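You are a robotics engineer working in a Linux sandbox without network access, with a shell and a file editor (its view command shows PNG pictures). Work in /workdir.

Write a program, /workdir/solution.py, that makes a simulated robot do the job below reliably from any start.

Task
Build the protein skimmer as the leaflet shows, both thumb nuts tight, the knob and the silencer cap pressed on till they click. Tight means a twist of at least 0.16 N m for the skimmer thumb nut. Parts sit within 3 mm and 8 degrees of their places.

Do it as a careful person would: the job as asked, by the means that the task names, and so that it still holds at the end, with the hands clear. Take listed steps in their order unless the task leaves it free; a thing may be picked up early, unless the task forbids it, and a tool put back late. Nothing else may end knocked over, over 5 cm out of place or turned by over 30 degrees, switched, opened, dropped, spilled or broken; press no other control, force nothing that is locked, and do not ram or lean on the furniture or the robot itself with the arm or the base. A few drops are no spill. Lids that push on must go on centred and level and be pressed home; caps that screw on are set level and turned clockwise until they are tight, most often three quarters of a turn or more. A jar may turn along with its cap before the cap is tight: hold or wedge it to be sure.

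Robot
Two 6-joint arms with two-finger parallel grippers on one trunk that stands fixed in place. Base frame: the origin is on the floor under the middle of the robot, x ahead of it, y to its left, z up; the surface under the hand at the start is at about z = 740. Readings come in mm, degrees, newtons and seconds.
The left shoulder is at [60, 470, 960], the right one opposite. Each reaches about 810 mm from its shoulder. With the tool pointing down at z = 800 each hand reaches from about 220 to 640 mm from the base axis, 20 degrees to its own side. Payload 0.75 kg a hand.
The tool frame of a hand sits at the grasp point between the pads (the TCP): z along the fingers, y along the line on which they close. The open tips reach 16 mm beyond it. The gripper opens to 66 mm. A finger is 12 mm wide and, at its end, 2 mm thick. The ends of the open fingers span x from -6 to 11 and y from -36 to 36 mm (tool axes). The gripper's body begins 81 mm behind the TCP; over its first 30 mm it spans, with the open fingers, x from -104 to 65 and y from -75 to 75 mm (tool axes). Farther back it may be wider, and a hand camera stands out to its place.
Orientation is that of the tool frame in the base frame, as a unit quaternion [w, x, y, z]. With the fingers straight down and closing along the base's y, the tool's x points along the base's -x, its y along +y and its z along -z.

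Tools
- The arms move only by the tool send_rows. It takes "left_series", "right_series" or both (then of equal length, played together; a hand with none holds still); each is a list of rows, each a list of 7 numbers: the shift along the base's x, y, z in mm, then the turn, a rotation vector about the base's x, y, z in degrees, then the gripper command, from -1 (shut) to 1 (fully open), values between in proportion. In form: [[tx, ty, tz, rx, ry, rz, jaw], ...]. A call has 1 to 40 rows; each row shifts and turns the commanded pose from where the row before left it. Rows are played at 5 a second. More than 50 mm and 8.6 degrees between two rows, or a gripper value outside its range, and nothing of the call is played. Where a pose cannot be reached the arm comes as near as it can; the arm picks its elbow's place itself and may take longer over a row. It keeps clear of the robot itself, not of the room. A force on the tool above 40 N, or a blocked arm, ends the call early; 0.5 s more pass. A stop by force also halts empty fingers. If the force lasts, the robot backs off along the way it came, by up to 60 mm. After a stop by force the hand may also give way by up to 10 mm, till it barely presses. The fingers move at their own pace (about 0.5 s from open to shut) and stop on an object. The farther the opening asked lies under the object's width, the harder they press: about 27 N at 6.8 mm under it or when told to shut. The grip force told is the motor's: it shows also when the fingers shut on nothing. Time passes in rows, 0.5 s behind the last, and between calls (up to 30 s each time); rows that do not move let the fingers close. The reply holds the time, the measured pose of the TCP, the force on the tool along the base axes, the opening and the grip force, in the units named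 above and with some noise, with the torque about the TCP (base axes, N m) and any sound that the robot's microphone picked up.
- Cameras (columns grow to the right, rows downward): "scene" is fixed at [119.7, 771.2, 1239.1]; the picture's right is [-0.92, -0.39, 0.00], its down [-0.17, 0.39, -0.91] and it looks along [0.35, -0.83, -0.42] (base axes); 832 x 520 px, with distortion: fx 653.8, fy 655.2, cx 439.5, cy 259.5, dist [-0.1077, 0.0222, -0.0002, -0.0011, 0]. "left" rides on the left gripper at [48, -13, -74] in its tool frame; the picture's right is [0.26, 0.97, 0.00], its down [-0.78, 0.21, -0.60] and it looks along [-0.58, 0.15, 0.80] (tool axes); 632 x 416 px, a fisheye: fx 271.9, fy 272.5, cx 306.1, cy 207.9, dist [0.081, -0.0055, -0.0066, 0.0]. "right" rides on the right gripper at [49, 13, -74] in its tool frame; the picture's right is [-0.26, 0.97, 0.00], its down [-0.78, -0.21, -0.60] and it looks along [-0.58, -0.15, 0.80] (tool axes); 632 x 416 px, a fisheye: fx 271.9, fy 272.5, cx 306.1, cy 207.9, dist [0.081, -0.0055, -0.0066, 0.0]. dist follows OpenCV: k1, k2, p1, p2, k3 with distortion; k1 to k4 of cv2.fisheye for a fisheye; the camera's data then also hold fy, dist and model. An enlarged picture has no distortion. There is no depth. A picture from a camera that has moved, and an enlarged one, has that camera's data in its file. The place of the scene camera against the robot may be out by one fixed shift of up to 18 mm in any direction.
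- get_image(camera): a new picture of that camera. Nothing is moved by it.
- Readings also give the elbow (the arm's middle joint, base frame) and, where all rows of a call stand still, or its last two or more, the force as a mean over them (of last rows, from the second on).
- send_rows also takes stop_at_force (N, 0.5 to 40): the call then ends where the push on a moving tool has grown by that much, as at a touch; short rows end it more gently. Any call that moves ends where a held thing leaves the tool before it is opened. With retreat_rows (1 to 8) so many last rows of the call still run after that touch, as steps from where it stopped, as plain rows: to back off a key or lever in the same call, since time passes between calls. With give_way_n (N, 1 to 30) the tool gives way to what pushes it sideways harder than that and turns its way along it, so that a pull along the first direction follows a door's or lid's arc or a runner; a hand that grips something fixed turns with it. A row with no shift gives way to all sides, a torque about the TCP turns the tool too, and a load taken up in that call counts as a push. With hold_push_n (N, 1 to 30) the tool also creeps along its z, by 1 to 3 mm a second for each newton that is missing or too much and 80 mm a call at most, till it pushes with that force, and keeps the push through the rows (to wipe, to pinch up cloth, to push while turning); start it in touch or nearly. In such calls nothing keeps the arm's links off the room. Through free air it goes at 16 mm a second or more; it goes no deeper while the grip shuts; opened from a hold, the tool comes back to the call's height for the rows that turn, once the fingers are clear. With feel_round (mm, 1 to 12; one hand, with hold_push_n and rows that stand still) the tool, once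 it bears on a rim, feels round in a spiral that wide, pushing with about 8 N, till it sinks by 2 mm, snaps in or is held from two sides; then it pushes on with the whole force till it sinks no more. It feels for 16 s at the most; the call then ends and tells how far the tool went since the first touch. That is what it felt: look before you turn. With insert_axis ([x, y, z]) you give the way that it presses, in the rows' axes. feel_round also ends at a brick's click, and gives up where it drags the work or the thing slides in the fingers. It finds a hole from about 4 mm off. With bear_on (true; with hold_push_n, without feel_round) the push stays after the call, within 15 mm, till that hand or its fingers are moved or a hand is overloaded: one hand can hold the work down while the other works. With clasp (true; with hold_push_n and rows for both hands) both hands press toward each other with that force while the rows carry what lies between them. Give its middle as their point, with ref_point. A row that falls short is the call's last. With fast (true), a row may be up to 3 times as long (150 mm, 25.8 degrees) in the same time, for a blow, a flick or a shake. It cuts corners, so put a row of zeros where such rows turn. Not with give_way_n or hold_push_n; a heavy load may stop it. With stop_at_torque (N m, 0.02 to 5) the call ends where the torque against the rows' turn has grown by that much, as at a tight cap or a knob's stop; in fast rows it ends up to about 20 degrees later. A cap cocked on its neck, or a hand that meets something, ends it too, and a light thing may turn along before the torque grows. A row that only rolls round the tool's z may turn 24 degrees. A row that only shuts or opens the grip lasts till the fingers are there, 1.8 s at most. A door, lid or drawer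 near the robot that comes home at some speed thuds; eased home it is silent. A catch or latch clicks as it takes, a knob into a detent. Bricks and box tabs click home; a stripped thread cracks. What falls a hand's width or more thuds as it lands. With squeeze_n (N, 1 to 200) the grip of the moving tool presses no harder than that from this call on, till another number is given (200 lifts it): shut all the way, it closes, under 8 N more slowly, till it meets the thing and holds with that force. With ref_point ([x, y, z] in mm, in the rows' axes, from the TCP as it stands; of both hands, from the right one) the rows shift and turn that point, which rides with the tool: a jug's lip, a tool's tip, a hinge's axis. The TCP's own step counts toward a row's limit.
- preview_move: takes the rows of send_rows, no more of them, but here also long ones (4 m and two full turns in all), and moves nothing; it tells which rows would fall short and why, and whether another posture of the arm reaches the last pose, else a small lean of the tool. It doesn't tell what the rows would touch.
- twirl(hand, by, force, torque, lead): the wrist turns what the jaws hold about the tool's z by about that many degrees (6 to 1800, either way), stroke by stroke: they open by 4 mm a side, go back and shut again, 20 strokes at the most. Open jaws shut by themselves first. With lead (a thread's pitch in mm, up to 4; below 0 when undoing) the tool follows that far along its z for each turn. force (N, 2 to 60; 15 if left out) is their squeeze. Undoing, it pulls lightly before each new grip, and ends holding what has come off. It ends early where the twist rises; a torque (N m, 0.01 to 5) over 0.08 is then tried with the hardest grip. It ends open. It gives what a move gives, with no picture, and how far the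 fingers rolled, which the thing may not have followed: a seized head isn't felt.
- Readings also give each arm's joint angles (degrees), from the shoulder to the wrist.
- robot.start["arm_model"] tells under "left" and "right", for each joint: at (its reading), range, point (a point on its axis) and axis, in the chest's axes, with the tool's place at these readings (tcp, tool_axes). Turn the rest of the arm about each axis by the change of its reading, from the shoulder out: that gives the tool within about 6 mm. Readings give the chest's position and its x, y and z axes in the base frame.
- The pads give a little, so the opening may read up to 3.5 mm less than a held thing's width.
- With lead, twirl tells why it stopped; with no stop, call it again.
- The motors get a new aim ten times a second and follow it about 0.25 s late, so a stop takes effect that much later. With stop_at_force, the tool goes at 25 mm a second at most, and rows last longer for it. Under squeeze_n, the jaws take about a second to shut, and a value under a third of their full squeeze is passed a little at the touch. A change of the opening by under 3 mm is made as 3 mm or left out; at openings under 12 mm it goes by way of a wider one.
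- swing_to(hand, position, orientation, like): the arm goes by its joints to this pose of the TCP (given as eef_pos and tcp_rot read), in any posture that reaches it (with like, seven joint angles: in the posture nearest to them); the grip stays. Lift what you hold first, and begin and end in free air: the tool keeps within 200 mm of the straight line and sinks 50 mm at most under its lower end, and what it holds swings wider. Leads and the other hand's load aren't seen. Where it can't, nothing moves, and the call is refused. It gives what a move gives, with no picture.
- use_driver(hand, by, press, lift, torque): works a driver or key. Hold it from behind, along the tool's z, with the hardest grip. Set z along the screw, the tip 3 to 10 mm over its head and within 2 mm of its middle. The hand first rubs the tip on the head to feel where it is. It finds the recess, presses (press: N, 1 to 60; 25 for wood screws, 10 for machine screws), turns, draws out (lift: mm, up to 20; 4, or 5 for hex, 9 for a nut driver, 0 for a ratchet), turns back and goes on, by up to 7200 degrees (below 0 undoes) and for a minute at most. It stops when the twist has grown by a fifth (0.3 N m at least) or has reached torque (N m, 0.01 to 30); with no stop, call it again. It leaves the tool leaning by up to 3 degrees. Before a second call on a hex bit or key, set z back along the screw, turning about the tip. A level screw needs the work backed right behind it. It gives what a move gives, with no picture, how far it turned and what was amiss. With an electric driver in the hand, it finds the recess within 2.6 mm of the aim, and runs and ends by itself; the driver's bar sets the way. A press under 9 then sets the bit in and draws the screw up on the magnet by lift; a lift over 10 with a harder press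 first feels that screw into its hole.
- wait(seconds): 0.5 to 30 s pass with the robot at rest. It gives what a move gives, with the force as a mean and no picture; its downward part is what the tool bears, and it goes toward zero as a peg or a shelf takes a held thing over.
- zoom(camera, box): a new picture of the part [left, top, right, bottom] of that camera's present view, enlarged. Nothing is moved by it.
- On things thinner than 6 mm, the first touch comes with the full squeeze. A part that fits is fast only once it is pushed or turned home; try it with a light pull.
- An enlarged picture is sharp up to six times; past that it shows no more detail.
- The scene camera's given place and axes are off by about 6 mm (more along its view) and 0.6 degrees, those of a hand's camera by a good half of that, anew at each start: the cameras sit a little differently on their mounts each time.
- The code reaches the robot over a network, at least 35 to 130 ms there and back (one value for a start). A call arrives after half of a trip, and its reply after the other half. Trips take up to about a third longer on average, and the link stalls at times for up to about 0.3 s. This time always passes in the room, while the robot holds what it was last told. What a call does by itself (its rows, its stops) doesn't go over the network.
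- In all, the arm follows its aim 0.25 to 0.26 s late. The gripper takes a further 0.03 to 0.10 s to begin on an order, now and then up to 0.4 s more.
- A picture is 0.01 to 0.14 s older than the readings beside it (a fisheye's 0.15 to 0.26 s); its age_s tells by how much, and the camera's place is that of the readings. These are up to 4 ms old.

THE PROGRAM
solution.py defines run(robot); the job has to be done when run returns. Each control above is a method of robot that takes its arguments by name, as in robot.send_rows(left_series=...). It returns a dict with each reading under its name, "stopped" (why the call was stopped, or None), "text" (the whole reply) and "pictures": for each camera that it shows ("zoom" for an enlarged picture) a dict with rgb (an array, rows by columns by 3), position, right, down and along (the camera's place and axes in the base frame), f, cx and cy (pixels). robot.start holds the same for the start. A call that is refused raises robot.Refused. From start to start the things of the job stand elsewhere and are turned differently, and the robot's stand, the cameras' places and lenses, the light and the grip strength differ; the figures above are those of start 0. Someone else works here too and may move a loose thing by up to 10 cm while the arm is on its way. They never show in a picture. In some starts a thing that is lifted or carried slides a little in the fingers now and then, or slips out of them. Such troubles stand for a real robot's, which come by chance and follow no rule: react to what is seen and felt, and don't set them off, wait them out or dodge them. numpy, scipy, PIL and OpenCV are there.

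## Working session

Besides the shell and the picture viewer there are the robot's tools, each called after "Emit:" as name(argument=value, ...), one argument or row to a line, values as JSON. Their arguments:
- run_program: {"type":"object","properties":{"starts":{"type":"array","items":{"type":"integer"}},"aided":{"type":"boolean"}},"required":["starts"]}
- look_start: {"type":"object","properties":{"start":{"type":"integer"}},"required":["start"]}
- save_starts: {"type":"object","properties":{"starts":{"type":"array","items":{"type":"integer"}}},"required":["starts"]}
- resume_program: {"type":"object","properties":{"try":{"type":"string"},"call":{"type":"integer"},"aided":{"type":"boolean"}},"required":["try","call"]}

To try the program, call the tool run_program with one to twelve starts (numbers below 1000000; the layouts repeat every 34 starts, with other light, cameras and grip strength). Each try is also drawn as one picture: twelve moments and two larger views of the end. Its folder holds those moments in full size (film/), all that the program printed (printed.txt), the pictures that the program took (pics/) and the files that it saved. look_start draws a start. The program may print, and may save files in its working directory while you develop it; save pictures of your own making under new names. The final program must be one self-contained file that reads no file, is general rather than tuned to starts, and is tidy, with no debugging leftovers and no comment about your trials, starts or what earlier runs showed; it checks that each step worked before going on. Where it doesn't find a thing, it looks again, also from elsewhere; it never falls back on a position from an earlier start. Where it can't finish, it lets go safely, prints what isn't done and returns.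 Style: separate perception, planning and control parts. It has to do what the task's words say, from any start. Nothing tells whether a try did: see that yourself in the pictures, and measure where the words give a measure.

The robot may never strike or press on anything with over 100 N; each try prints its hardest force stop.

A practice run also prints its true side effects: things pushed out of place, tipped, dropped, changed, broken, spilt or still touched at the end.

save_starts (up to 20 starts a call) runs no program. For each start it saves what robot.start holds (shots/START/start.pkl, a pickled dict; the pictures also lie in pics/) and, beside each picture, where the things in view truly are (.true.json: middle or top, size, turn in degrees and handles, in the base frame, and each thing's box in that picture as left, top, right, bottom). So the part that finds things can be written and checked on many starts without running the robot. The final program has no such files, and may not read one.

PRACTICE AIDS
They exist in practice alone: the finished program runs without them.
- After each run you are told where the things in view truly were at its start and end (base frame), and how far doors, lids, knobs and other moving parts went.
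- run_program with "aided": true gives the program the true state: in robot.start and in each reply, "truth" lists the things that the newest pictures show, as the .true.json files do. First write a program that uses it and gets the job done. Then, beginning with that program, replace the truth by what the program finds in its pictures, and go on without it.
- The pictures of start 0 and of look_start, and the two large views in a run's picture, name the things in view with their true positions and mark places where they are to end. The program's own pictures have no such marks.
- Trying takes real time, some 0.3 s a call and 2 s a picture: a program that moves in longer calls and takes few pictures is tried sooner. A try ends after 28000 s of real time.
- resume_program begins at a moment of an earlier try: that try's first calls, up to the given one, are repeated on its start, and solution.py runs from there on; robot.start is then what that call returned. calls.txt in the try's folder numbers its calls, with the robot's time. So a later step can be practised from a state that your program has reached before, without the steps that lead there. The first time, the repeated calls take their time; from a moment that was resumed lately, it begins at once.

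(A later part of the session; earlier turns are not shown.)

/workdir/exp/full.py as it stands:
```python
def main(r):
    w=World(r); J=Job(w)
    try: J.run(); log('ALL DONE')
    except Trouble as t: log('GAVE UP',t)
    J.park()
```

View /tmp/m1.png

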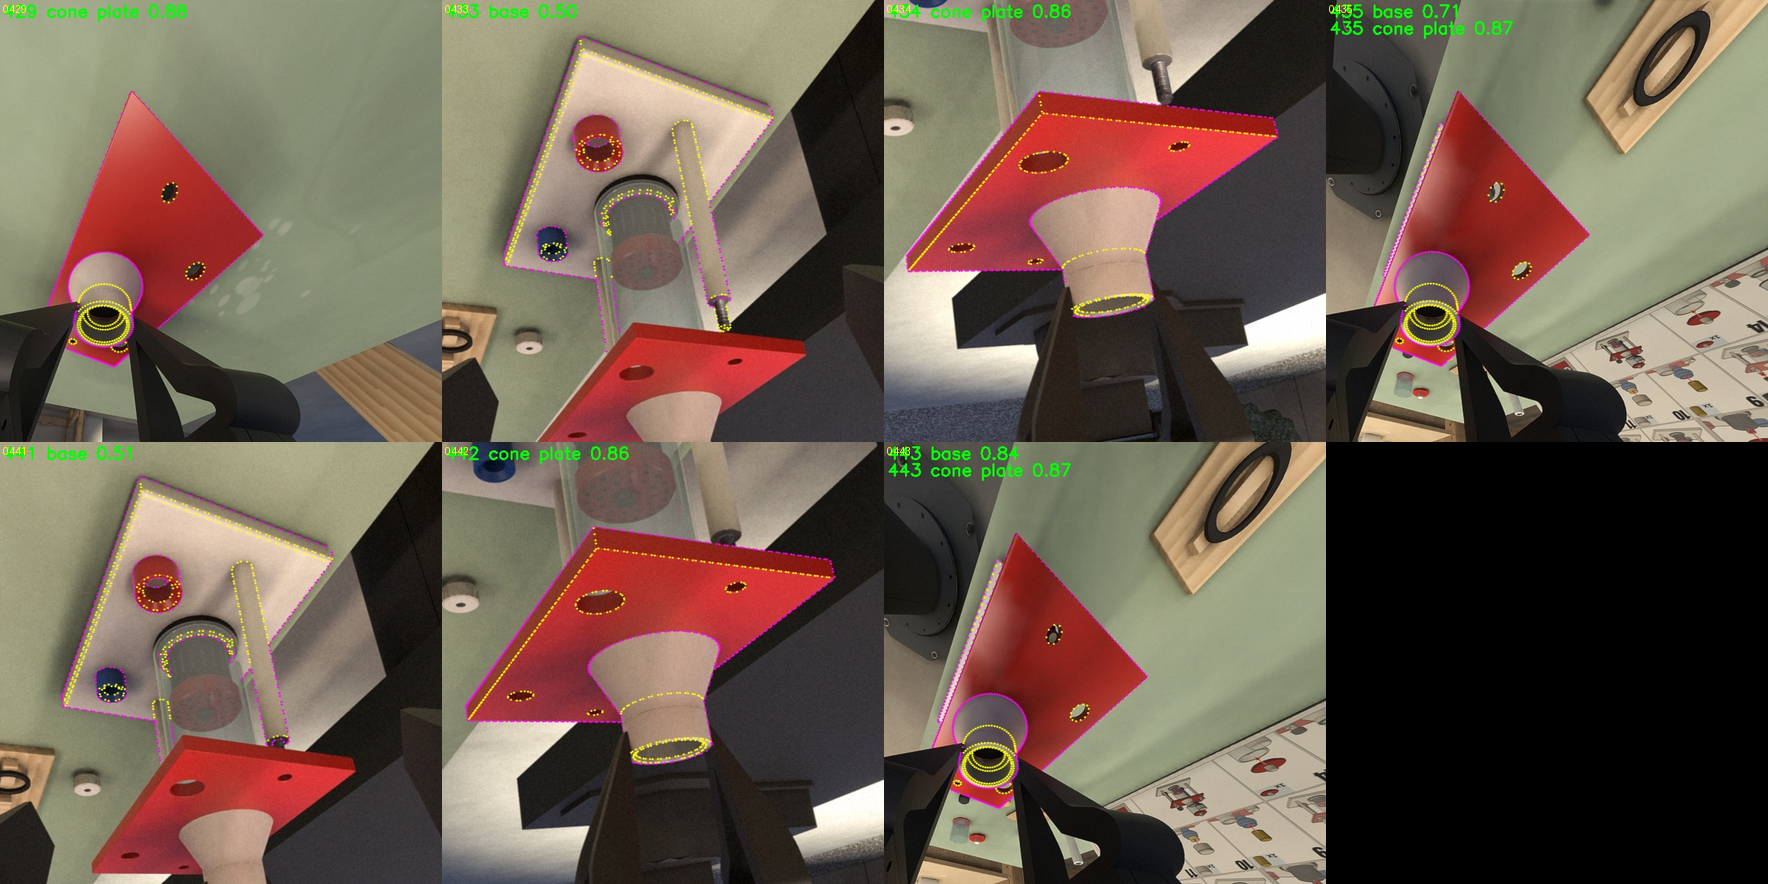

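View /tmp/m.png

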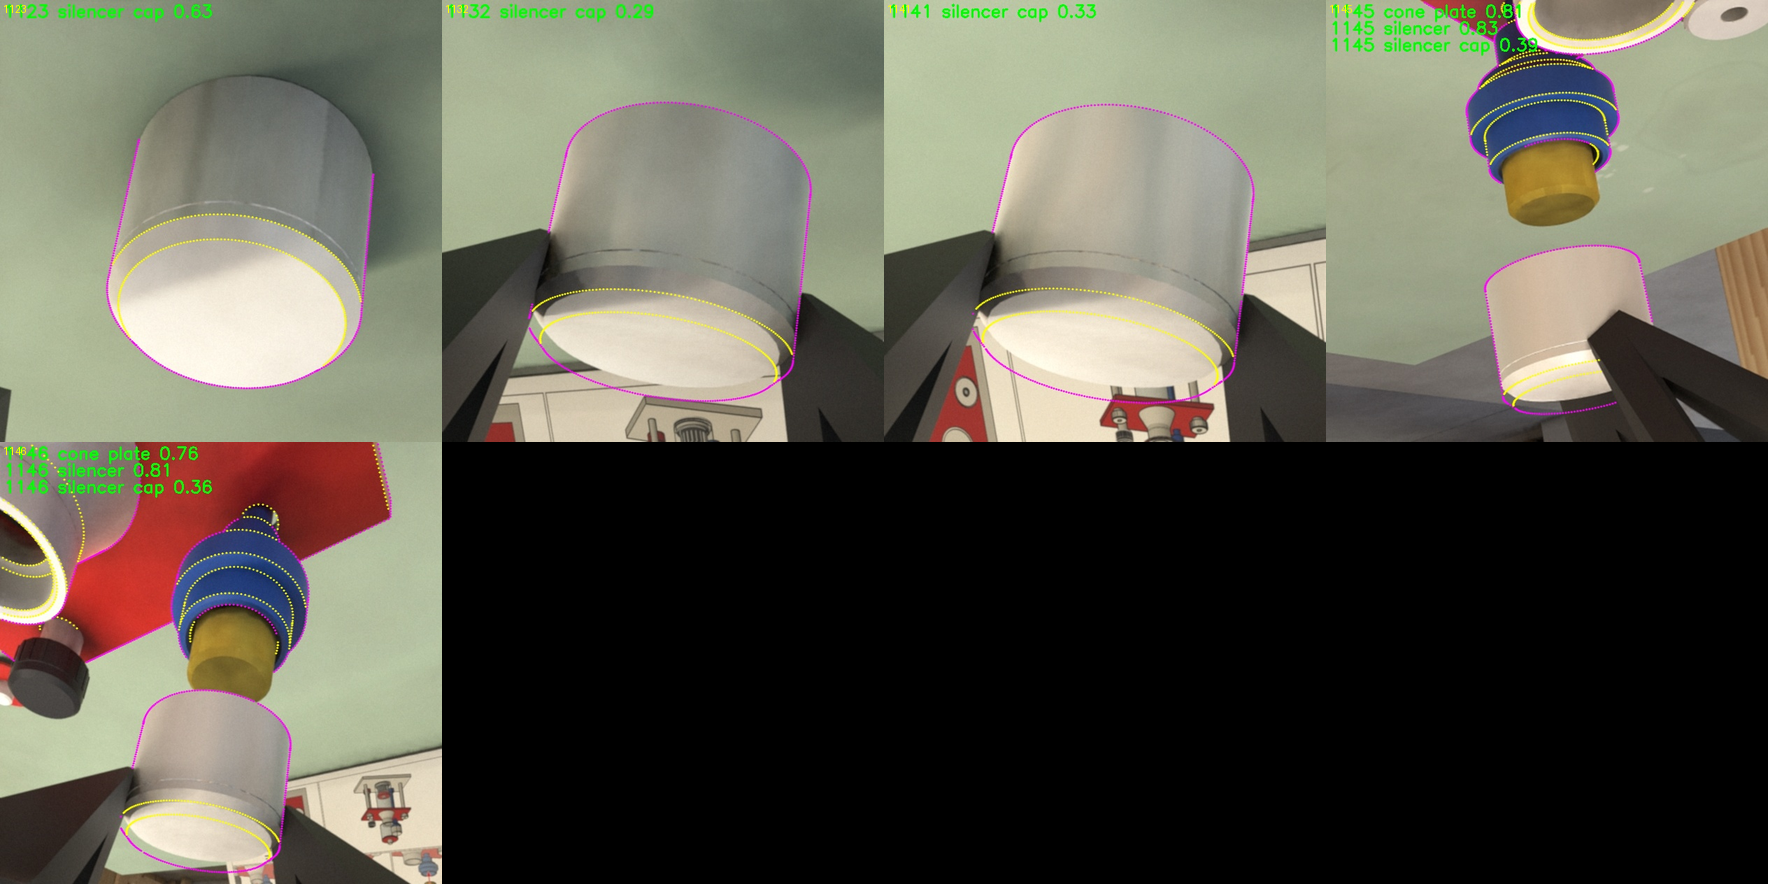

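```bash
cd /workdir; ls; wc -l src/* exp/common.py exp/full.py; cat tools/mk.sh
```

```text
exp
pics
runs
shots
solution.py
src
start0
tools
   173 src/a_geom.py
   164 src/b_shape.py
   139 src/c_parts.py
   270 src/d_edges.py
   134 src/e_world.py
   170 src/f_eyes.py
   132 src/f_find.py
   173 src/g_arm.py
   332 src/h_plan.py
   335 src/j_work.py
   246 src/k_job.py
    85 exp/common.py
     5 exp/full.py
  2358 total
cd /workdir; cat src/*.py exp/common.py "$@" > solution.py
```

```bash
cd /workdir; cat src/j_work.py
```

```text
# ======================================================================
# Control: taking parts, fitting them and pressing them home
# ======================================================================

HOVER, HARDEST_PUSH, PECKS = 14.0, 30.0, 14
STROKE, TIGHT = 156 * DEG, 0.18


def misfit(part, goal):
    """How far a part is from a pose: sideways and upward in mm, and its tilt in degrees."""
    offset = apply(inv(goal), part.T[:3, 3])
    turn = 0 if part.round else abs(wrap(yaw_of(part.T) - yaw_of(goal)))
    return norm(offset[:2]) + 50 * turn, offset[2], angle_between(part.T[:3, 2], goal[:3, 2]) / DEG


def grips(arm, thing):
    """Whether the fingers stand as far apart as they do on a part."""
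    width = GRIPS[thing.kind].width
    return max(width - (8 if thing.kind == "foam" else 4.5), 1.5) < arm.width < width + 1.5


def round_about(T):
    """Poses that the tool passes when it rolls once round."""
    return [spun(T, angle) for angle in SPINS[::3]]


def turn_path(arm, centre, angle):
    """Joint angles that take the tool clockwise round an upright axis."""
    axis, angles = pose(centre), np.linspace(0, angle, int(angle / (8 * DEG)) + 2)[1:]
    path = [arm.solve(spun(axis, -a) @ inv(axis) @ arm.T, limits=False) for a in angles]
    if any(q is None for q in path):
        raise Trouble(f"the {arm.side} arm cannot reach round the nut")
    return path


class Hands:
    def __init__(self, world, planner):
        self.world, self.planner, self.estimate = world, planner, world.estimate

    def go(self, arm, q):
        """Goes to a posture, if there is a free way."""
        stations = None if q is None else self.planner.way(arm, q)
        if stations is not None:
            arm.swing(*stations)
        return stations is not None

    def go_home(self, arm):
        if not self.go(arm, home_posture(arm)):
            raise Trouble(f"the {arm.side} arm finds no free way back")

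    def travel(self, arm, T, *later):
        """Goes to a pose, first sending the other arm home if it is in the way there or at some later poses."""
        q = arm.solve(T, limits=False)
        if self.planner.crowded(arm, [T, *later]) or not self.go(arm, q):
            self.go_home(self.world.other(arm))
            if not self.go(arm, q):
                raise Trouble(f"the {arm.side} arm finds no free way")

    def watch(self, arm, point, radius, *poses):
        """The cameras for work at a point, after the free hand has gone where it sees that point."""
        other = self.world.other(arm)
        postures = [q for q in (arm.angles, *(arm.solve(T, limits=False) for T in poses)) if q is not None]
        other.opening = Arm.OPEN
        for q in self.planner.viewpoints(other, point, postures, hidden_by=arm.bodies(arm.angles, arm.width), radius=radius)[:3]:
            if self.go(other, q):
                return [self.world.eyes[arm], self.world.eyes[other]]
        self.go_home(other)
        return [self.world.eyes[arm]]

    def back_off(self, arm):
        """Lifts a hand, with what it holds, straight up till it is above all that stands near."""
        held = [thing for thing in self.world.located() if self.world.holder(thing) is arm]
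        arm.relax()
        if not held:
            arm.grip(min(arm.width + 12, Arm.OPEN))
        lowest = min([apply(arm.T, PADS)] + [thing.T[:3, 3] for thing in held], key=lambda point: point[2])
        near = Obstacles.of_things(self.planner.standing()).near(lowest, 45).points
        rise = max(near[:, 2].max(initial=TABLE_Z + 40) + 20 - lowest[2], 10)
        arm.follow(climb(arm.angles, forward(arm.angles)[2, 3] + rise, 8))

    def pick(self, thing, carry):
        arm, grip = carry.arm, GRIPS[thing.kind]
        log('pick', thing.name, arm.side, 'lean %.0f cost %.1f' % (math.degrees(math.atan2(-carry.grasp[2, 0], -carry.grasp[2, 2])), carry.cost))  #D
        self.reach(arm, thing, carry.grasp, open_width(thing))
        self.close_on(arm, thing)
        self.estimate.attach(thing.frame, arm.tool)
        self.estimate.loosen(thing.frame, spreads(0.8, 0.5, 1.5, 1.5), arm.T @ pose(PADS))
        arm.move(raised(arm.T, grip.lift), 7)

    def close_on(self, arm, thing):
        grip = GRIPS[thing.kind]
        arm.grip(max(grip.width - grip.pinch, 0))
        log('  width', arm.width)  #D
        if not grips(arm, thing):
            raise Trouble(f"the {thing.name} is not between the fingers")

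    def reach(self, arm, thing, G, opening):
        """Makes sure from above that a part is where it should be, and lowers the fingers to a pose in its axes."""
        above = approach_height(thing, thing.T, thing.T @ G)
        arm.opening = max(opening, 45)
        self.travel(arm, raised(thing.T @ G, above), thing.T @ G)
        self.world.jostle(thing, 5)
        if not self.world.look(self.world.eyes[arm], thing):
            raise Trouble(f"the {thing.name} is not where it was")
        arm.opening = opening
        arm.move(raised(thing.T @ G, above - 17), 6)
        arm.settle(raised(thing.T @ G, above - 17), 1.5, 3)
        arm.move(thing.T @ G, 8)
        arm.settle(thing.T @ G, 0.7, 0.4 if GRIPS[thing.kind].wall else 0.8)
        log('  at', twist_between(thing.T @ G, arm.T) / U6)  #D
        if norm(twist_between(thing.T @ G, arm.T)[:3]) > 3:
            raise Trouble(f"the fingers met something at the {thing.name}")

    def tool_for(self, thing, T, up=0.0):
        """Where the tool must be for the part that it holds to stand at a pose."""
        return raised(T, up) @ inv(thing.frame.local)

    def measure_held(self, arm, thing, slip):
        self.world.slipped(arm, thing, slip)
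        if not grips(arm, thing) or not self.world.look(self.world.eyes[arm], thing):
            raise Trouble(f"the {thing.name} is not seen in the fingers")

    def set_down(self, thing, carry):
        """Stands the held part on the table."""
        arm = carry.arm
        self.measure_held(arm, thing, 1)
        self.travel(arm, self.tool_for(thing, carry.goal, 25), self.tool_for(thing, carry.goal))
        self.measure_held(arm, thing, 1.5)
        arm.move(self.tool_for(thing, carry.goal, 4), 8)
        arm.move(self.tool_for(thing, carry.goal, -1), 2)
        self.release(arm, thing)
        self.estimate.put(thing.frame, None, pose([*thing.T[:2, 3], carry.goal[2, 3]], rot_z(yaw_of(thing.T))),
                          thing.standing_spread(2))
        self.withdraw(arm, thing)
        if not self.world.look(self.world.eyes[arm], thing):
            raise Trouble(f"the {thing.name} does not stand where it was set down")

    def release(self, arm, thing, onto=None):
        if arm.push > 3:
            arm.relax()
        self.estimate.attach(thing.frame, onto and onto.frame)
        arm.grip(open_width(thing))

    def withdraw(self, arm, thing):
        arm.move(raised(arm.T, max(approach_height(thing, thing.T, arm.T), 25)), 8)

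    def measure(self, cameras, part, host, point):
        """Measures a part against the skimmer, from the working hand and from aside."""
        base, plate = self.world.things["base"], self.world.things["cone plate"]
        marks = [plate] * (plate.frame.parent is base.frame and plate not in (part, host)) + [host]
        around = np.vstack([apply(part.T, part.corners), point + lattice((-32, 32), (-32, 32), (-22, 5))])
        seen = []
        for watcher in cameras[1:]:
            seen += self.world.look(watcher, base) if host is base else []
            seen += self.world.look(watcher, *(thing for thing in marks if thing is not base), part, around=around)
        seen += self.world.look(cameras[0], *marks, part, around=around)
        if not set(marks) & set(seen):
            raise Trouble(f"the {host.name} is not seen where it should be")
        if part not in seen:
            raise Trouble(f"the {part.name} is not seen where it should be")

    def fit(self, step, carry):
        """Brings the held part to its seat, and lets go of it there."""
        arm, part, host = carry.arm, self.world.things[step.part], self.world.things[step.host]
        seat = pose(step.seat, rot_z(part.round * (yaw_of(carry.goal) - yaw_of(host.T))))
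        depth = 2.2 if step.finish == "press" else 0.4

        def tool(up, aside=(0, 0)):
            return self.tool_for(part, host.T @ shifted(seat, [*aside, up]))

        def offset():
            return apply(inv(host.T @ seat), part.T[:3, 3])

        def measure(gate, slip):
            self.world.slipped(arm, part, slip)
            self.world.jostle(host, 1)
            self.measure(cameras, part, host, apply(host.T @ seat, gate * EZ))
            log('  measured', offset(), 'tilt %.1f' % misfit(part, host.T @ seat)[2], 'F', arm.force)  #D

        def inside(gate):
            level, height, tilt = misfit(part, host.T @ seat)
            return level < 1.8 and tilt < 4 and height < gate - depth

        def peck(gate, aside):
            """Comes down on the opening once; gives where the part landed."""
            arm.move(tool(gate + 4, aside), 4)
            arm.settle(tool(gate + 2.5, aside), 0.8, 2, 3)
            log('  aligned', aside, offset())  #D
            arm.move(tool(gate - 1.5, aside), 1.3)
            landed = offset()[:2]
            log('  landed', offset(), arm.force)  #D
            for push in (1, 6):
                if offset()[2] > gate - depth and norm(offset()[:2] - aside) < 2:
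                    arm.move(tool(offset()[2] - 2, aside), 1.0, push=push)
                    log('  pushed', push, offset(), arm.force)  #D
            return landed

        def enter(gate):
            """Pecks where the opening most likely is, till the part is in it."""
            places = lattice(*[np.arange(-3, 3.1, 0.25)] * 2)
            belief, drift = np.exp(-(places ** 2).sum(1) / 1.3), np.zeros(2)
            for count in range(PECKS):
                aside = places[belief.argmax()] - drift
                landed = peck(gate, aside)
                if offset()[2] < gate - depth or count % 2:
                    measure(gate, 0.8)
                if inside(gate):
                    return
                belief *= 1 - 0.8 * np.exp(-((places - landed) ** 2).sum(1) / 1.3)
                drift += (np.clip(landed - aside, -2, 2) - drift) / min(count + 2, 4)
            raise Trouble(f"the {part.name} does not go in")

        self.measure_held(arm, part, 1)
        self.travel(arm, tool(step.gates[0] + HOVER))
        lowest = step.gates[0] - 3 if step.finish == "slip on" else 0
        later = round_about(tool(0)) if step.finish == "screw" else [tool(lowest)]
        cameras = self.watch(arm, apply(host.T @ seat, step.gates[0] * EZ), part.radius, *later)
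        self.world.jostle(host, 3)
        clicks = self.world.clicks()
        for gate in step.gates:
            self.sink(arm, tool(gate + HOVER), most=10, near=5)
            measure(gate, 1.5 if gate == step.gates[0] else 0.5)
            enter(gate)
        if step.finish == "screw":
            self.stroke(arm, part.T[:3, 3])
        elif step.finish != "slip on":
            self.sink(arm, tool(0), 0 if part.kind == "foam" else 10, 20)
        self.release(arm, part, host)
        part.secured = step.finish == "click" and self.world.clicks() > clicks
        self.withdraw(arm, part)
        if step.finish == "slip on":
            self.estimate.put(part.frame, host.frame, raised(seat, 0.7 * lowest), spreads(0.5, 0.3 * lowest, 3, 0))
        self.world.jostle(part, 6)
        self.measure(cameras, part, host, apply(host.T, step.seat))
        log('FITTED', part.name, offset(), 'tilt %.1f' % misfit(part, host.T @ seat)[2], part.secured)  #D

    def sink(self, arm, T, least=0.0, most=HARDEST_PUSH, near=0.7):
        """Goes down to a pose, pushing harder while it is held back, and ends with the least force or with a click."""
        push, stride, clicks = 0.0, 6.0, self.world.clicks()
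        for _ in range(40):
            left = arm.T[2, 3] - T[2, 3]
            if self.world.clicks() > clicks or push > most or (left < near + arm.push / 15 and arm.push >= least) or left < -3:
                break
            step = np.clip(left, 0.8, stride)
            arm.move(raised(T, left - step), min(2.6, step / 2), push=push)
            log('  sink', push, arm.T[:3, 3] - T[:3, 3], arm.force)  #D
            if left < 1.5 or arm.T[2, 3] - T[2, 3] > left - 0.5 * step:
                push, stride = push + 5, 2.0
            else:
                stride = min(2 * stride, 4 if push else 10)
        if arm.push:
            arm.relax()

    def push(self, step):
        """Pushes a part down to its seat with the fingertips."""
        part, host = self.world.things[step.part], self.world.things[step.host]
        seat = pose(step.seat, rot_z(yaw_of(part.T) - yaw_of(host.T)))
        _, arm, G, _ = self.planner.push(part, host.T @ seat)
        if arm is None:
            raise Trouble(f"no hand can push the {part.name}")
        proud = misfit(part, host.T @ seat)[1]
        log('push', part.name, arm.side, 'lean %.0f' % math.degrees(math.atan2(-G[2, 0], -G[2, 2])))  #D
        arm.opening = touch_width(part)
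        self.travel(arm, raised(host.T @ seat @ G, proud + 22), host.T @ seat @ G)
        cameras = self.watch(arm, part.T[:3, 3], part.radius, host.T @ seat @ G)
        arm.move(raised(host.T @ seat @ G, proud + 5), 6)
        self.measure(cameras, part, host, part.T[:3, 3])
        arm.settle(raised(host.T @ seat @ G, proud + 2.5), 0.4, 1)
        clicks = self.world.clicks()
        try:
            self.sink(arm, host.T @ seat @ G, HARDEST_PUSH if step.finish == "click" and not part.secured else 5)
        finally:
            part.secured |= self.world.clicks() > clicks
        pushed_to = (arm.T @ inv(G))[2, 3] - (host.T @ seat)[2, 3]
        self.estimate.put(part.frame, host.frame, raised(seat, pushed_to), spreads(0.5, 1.5, 2, 0))
        arm.move(raised(host.T @ seat @ G, proud + 24), 8)
        self.world.jostle(part, 5)
        self.measure(cameras, part, host, part.T[:3, 3])
        log('PUSHED', part.name, apply(inv(host.T @ seat), part.T[:3, 3]), 'tilt %.1f' % misfit(part, host.T @ seat)[2], part.secured)  #D

    def stroke(self, arm, stud):
        """Turns a held nut clockwise as far as the wrist goes; gives False if a rising twist stopped it."""
        try:
            arm.follow(turn_path(arm, stud, max(STROKE - arm.angles[5], 0)), push=2, stop_at_torque=0.14)
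        except Stopped:
            return False
        return True

    def screw(self, step):
        """Runs a nut down its stud, stroke by stroke, and twists it tight."""
        nut, base = self.world.things[step.part], self.world.things[step.host]

        def first_grasp(arm):
            return pose(nut.T[:3, 3]) @ grasp(nut, arm.azimuth(nut.T[:3, 3]) + STROKE, 0)

        def grip_anew():
            """Lets go, measures the nut and takes it with the wrist turned back; gives its height over the seat."""
            arm.grip(open_width(nut))
            arm.relax()
            self.estimate.loosen(nut.frame, spreads(0, 1))
            self.world.jostle(base, 10)
            self.measure(cameras, nut, base, nut.T[:3, 3])
            log('  nut', nut.frame.local[:3, 3], base.T[:2, 3], '%.1f' % (yaw_of(base.T) / DEG), np.array(idle))  #D
            arm.swing(arm.solve(first_grasp(arm), limits=False))
            arm.settle(first_grasp(arm), 0.7, 0.8)
            self.close_on(arm, nut)
            return misfit(nut, base.T @ pose(step.seat))[1]

        arm = min(self.world.arms, key=lambda arm: posture_cost(arm.solve(raised(first_grasp(arm), 30))))
        log('screw', nut.name, arm.side)  #D
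        arm.opening = open_width(nut)
        self.travel(arm, raised(first_grasp(arm), 30), *round_about(first_grasp(arm)))
        cameras = self.watch(arm, nut.T[:3, 3], nut.radius, *round_about(first_grasp(arm)))
        arm.follow(turn_path(arm, nut.T[:3, 3], 30 * DEG))
        idle = [arm.torque[2]]
        self.reach(arm, nut, inv(nut.T) @ first_grasp(arm), open_width(nut))
        self.close_on(arm, nut)
        for _ in range(12):
            free = self.stroke(arm, nut.T[:3, 3])
            idle += [arm.torque[2]] * free
            if grip_anew() < 2 and not free:
                twists = []
                while len(twists) < 4 and sum(twist > TIGHT for twist in twists) < 2:
                    arm.follow(turn_path(arm, nut.T[:3, 3], 15 * DEG), push=3)
                    twists.append(arm.torque[2] - np.median(idle))
                log('  twists', np.array(twists), arm.width)  #D
                nut.secured = max(twists) > TIGHT
            if nut.secured:
                break
        arm.grip(open_width(nut))
        self.withdraw(arm, nut)
        self.world.jostle(base, 10)
        self.measure(cameras, nut, base, nut.T[:3, 3])
```

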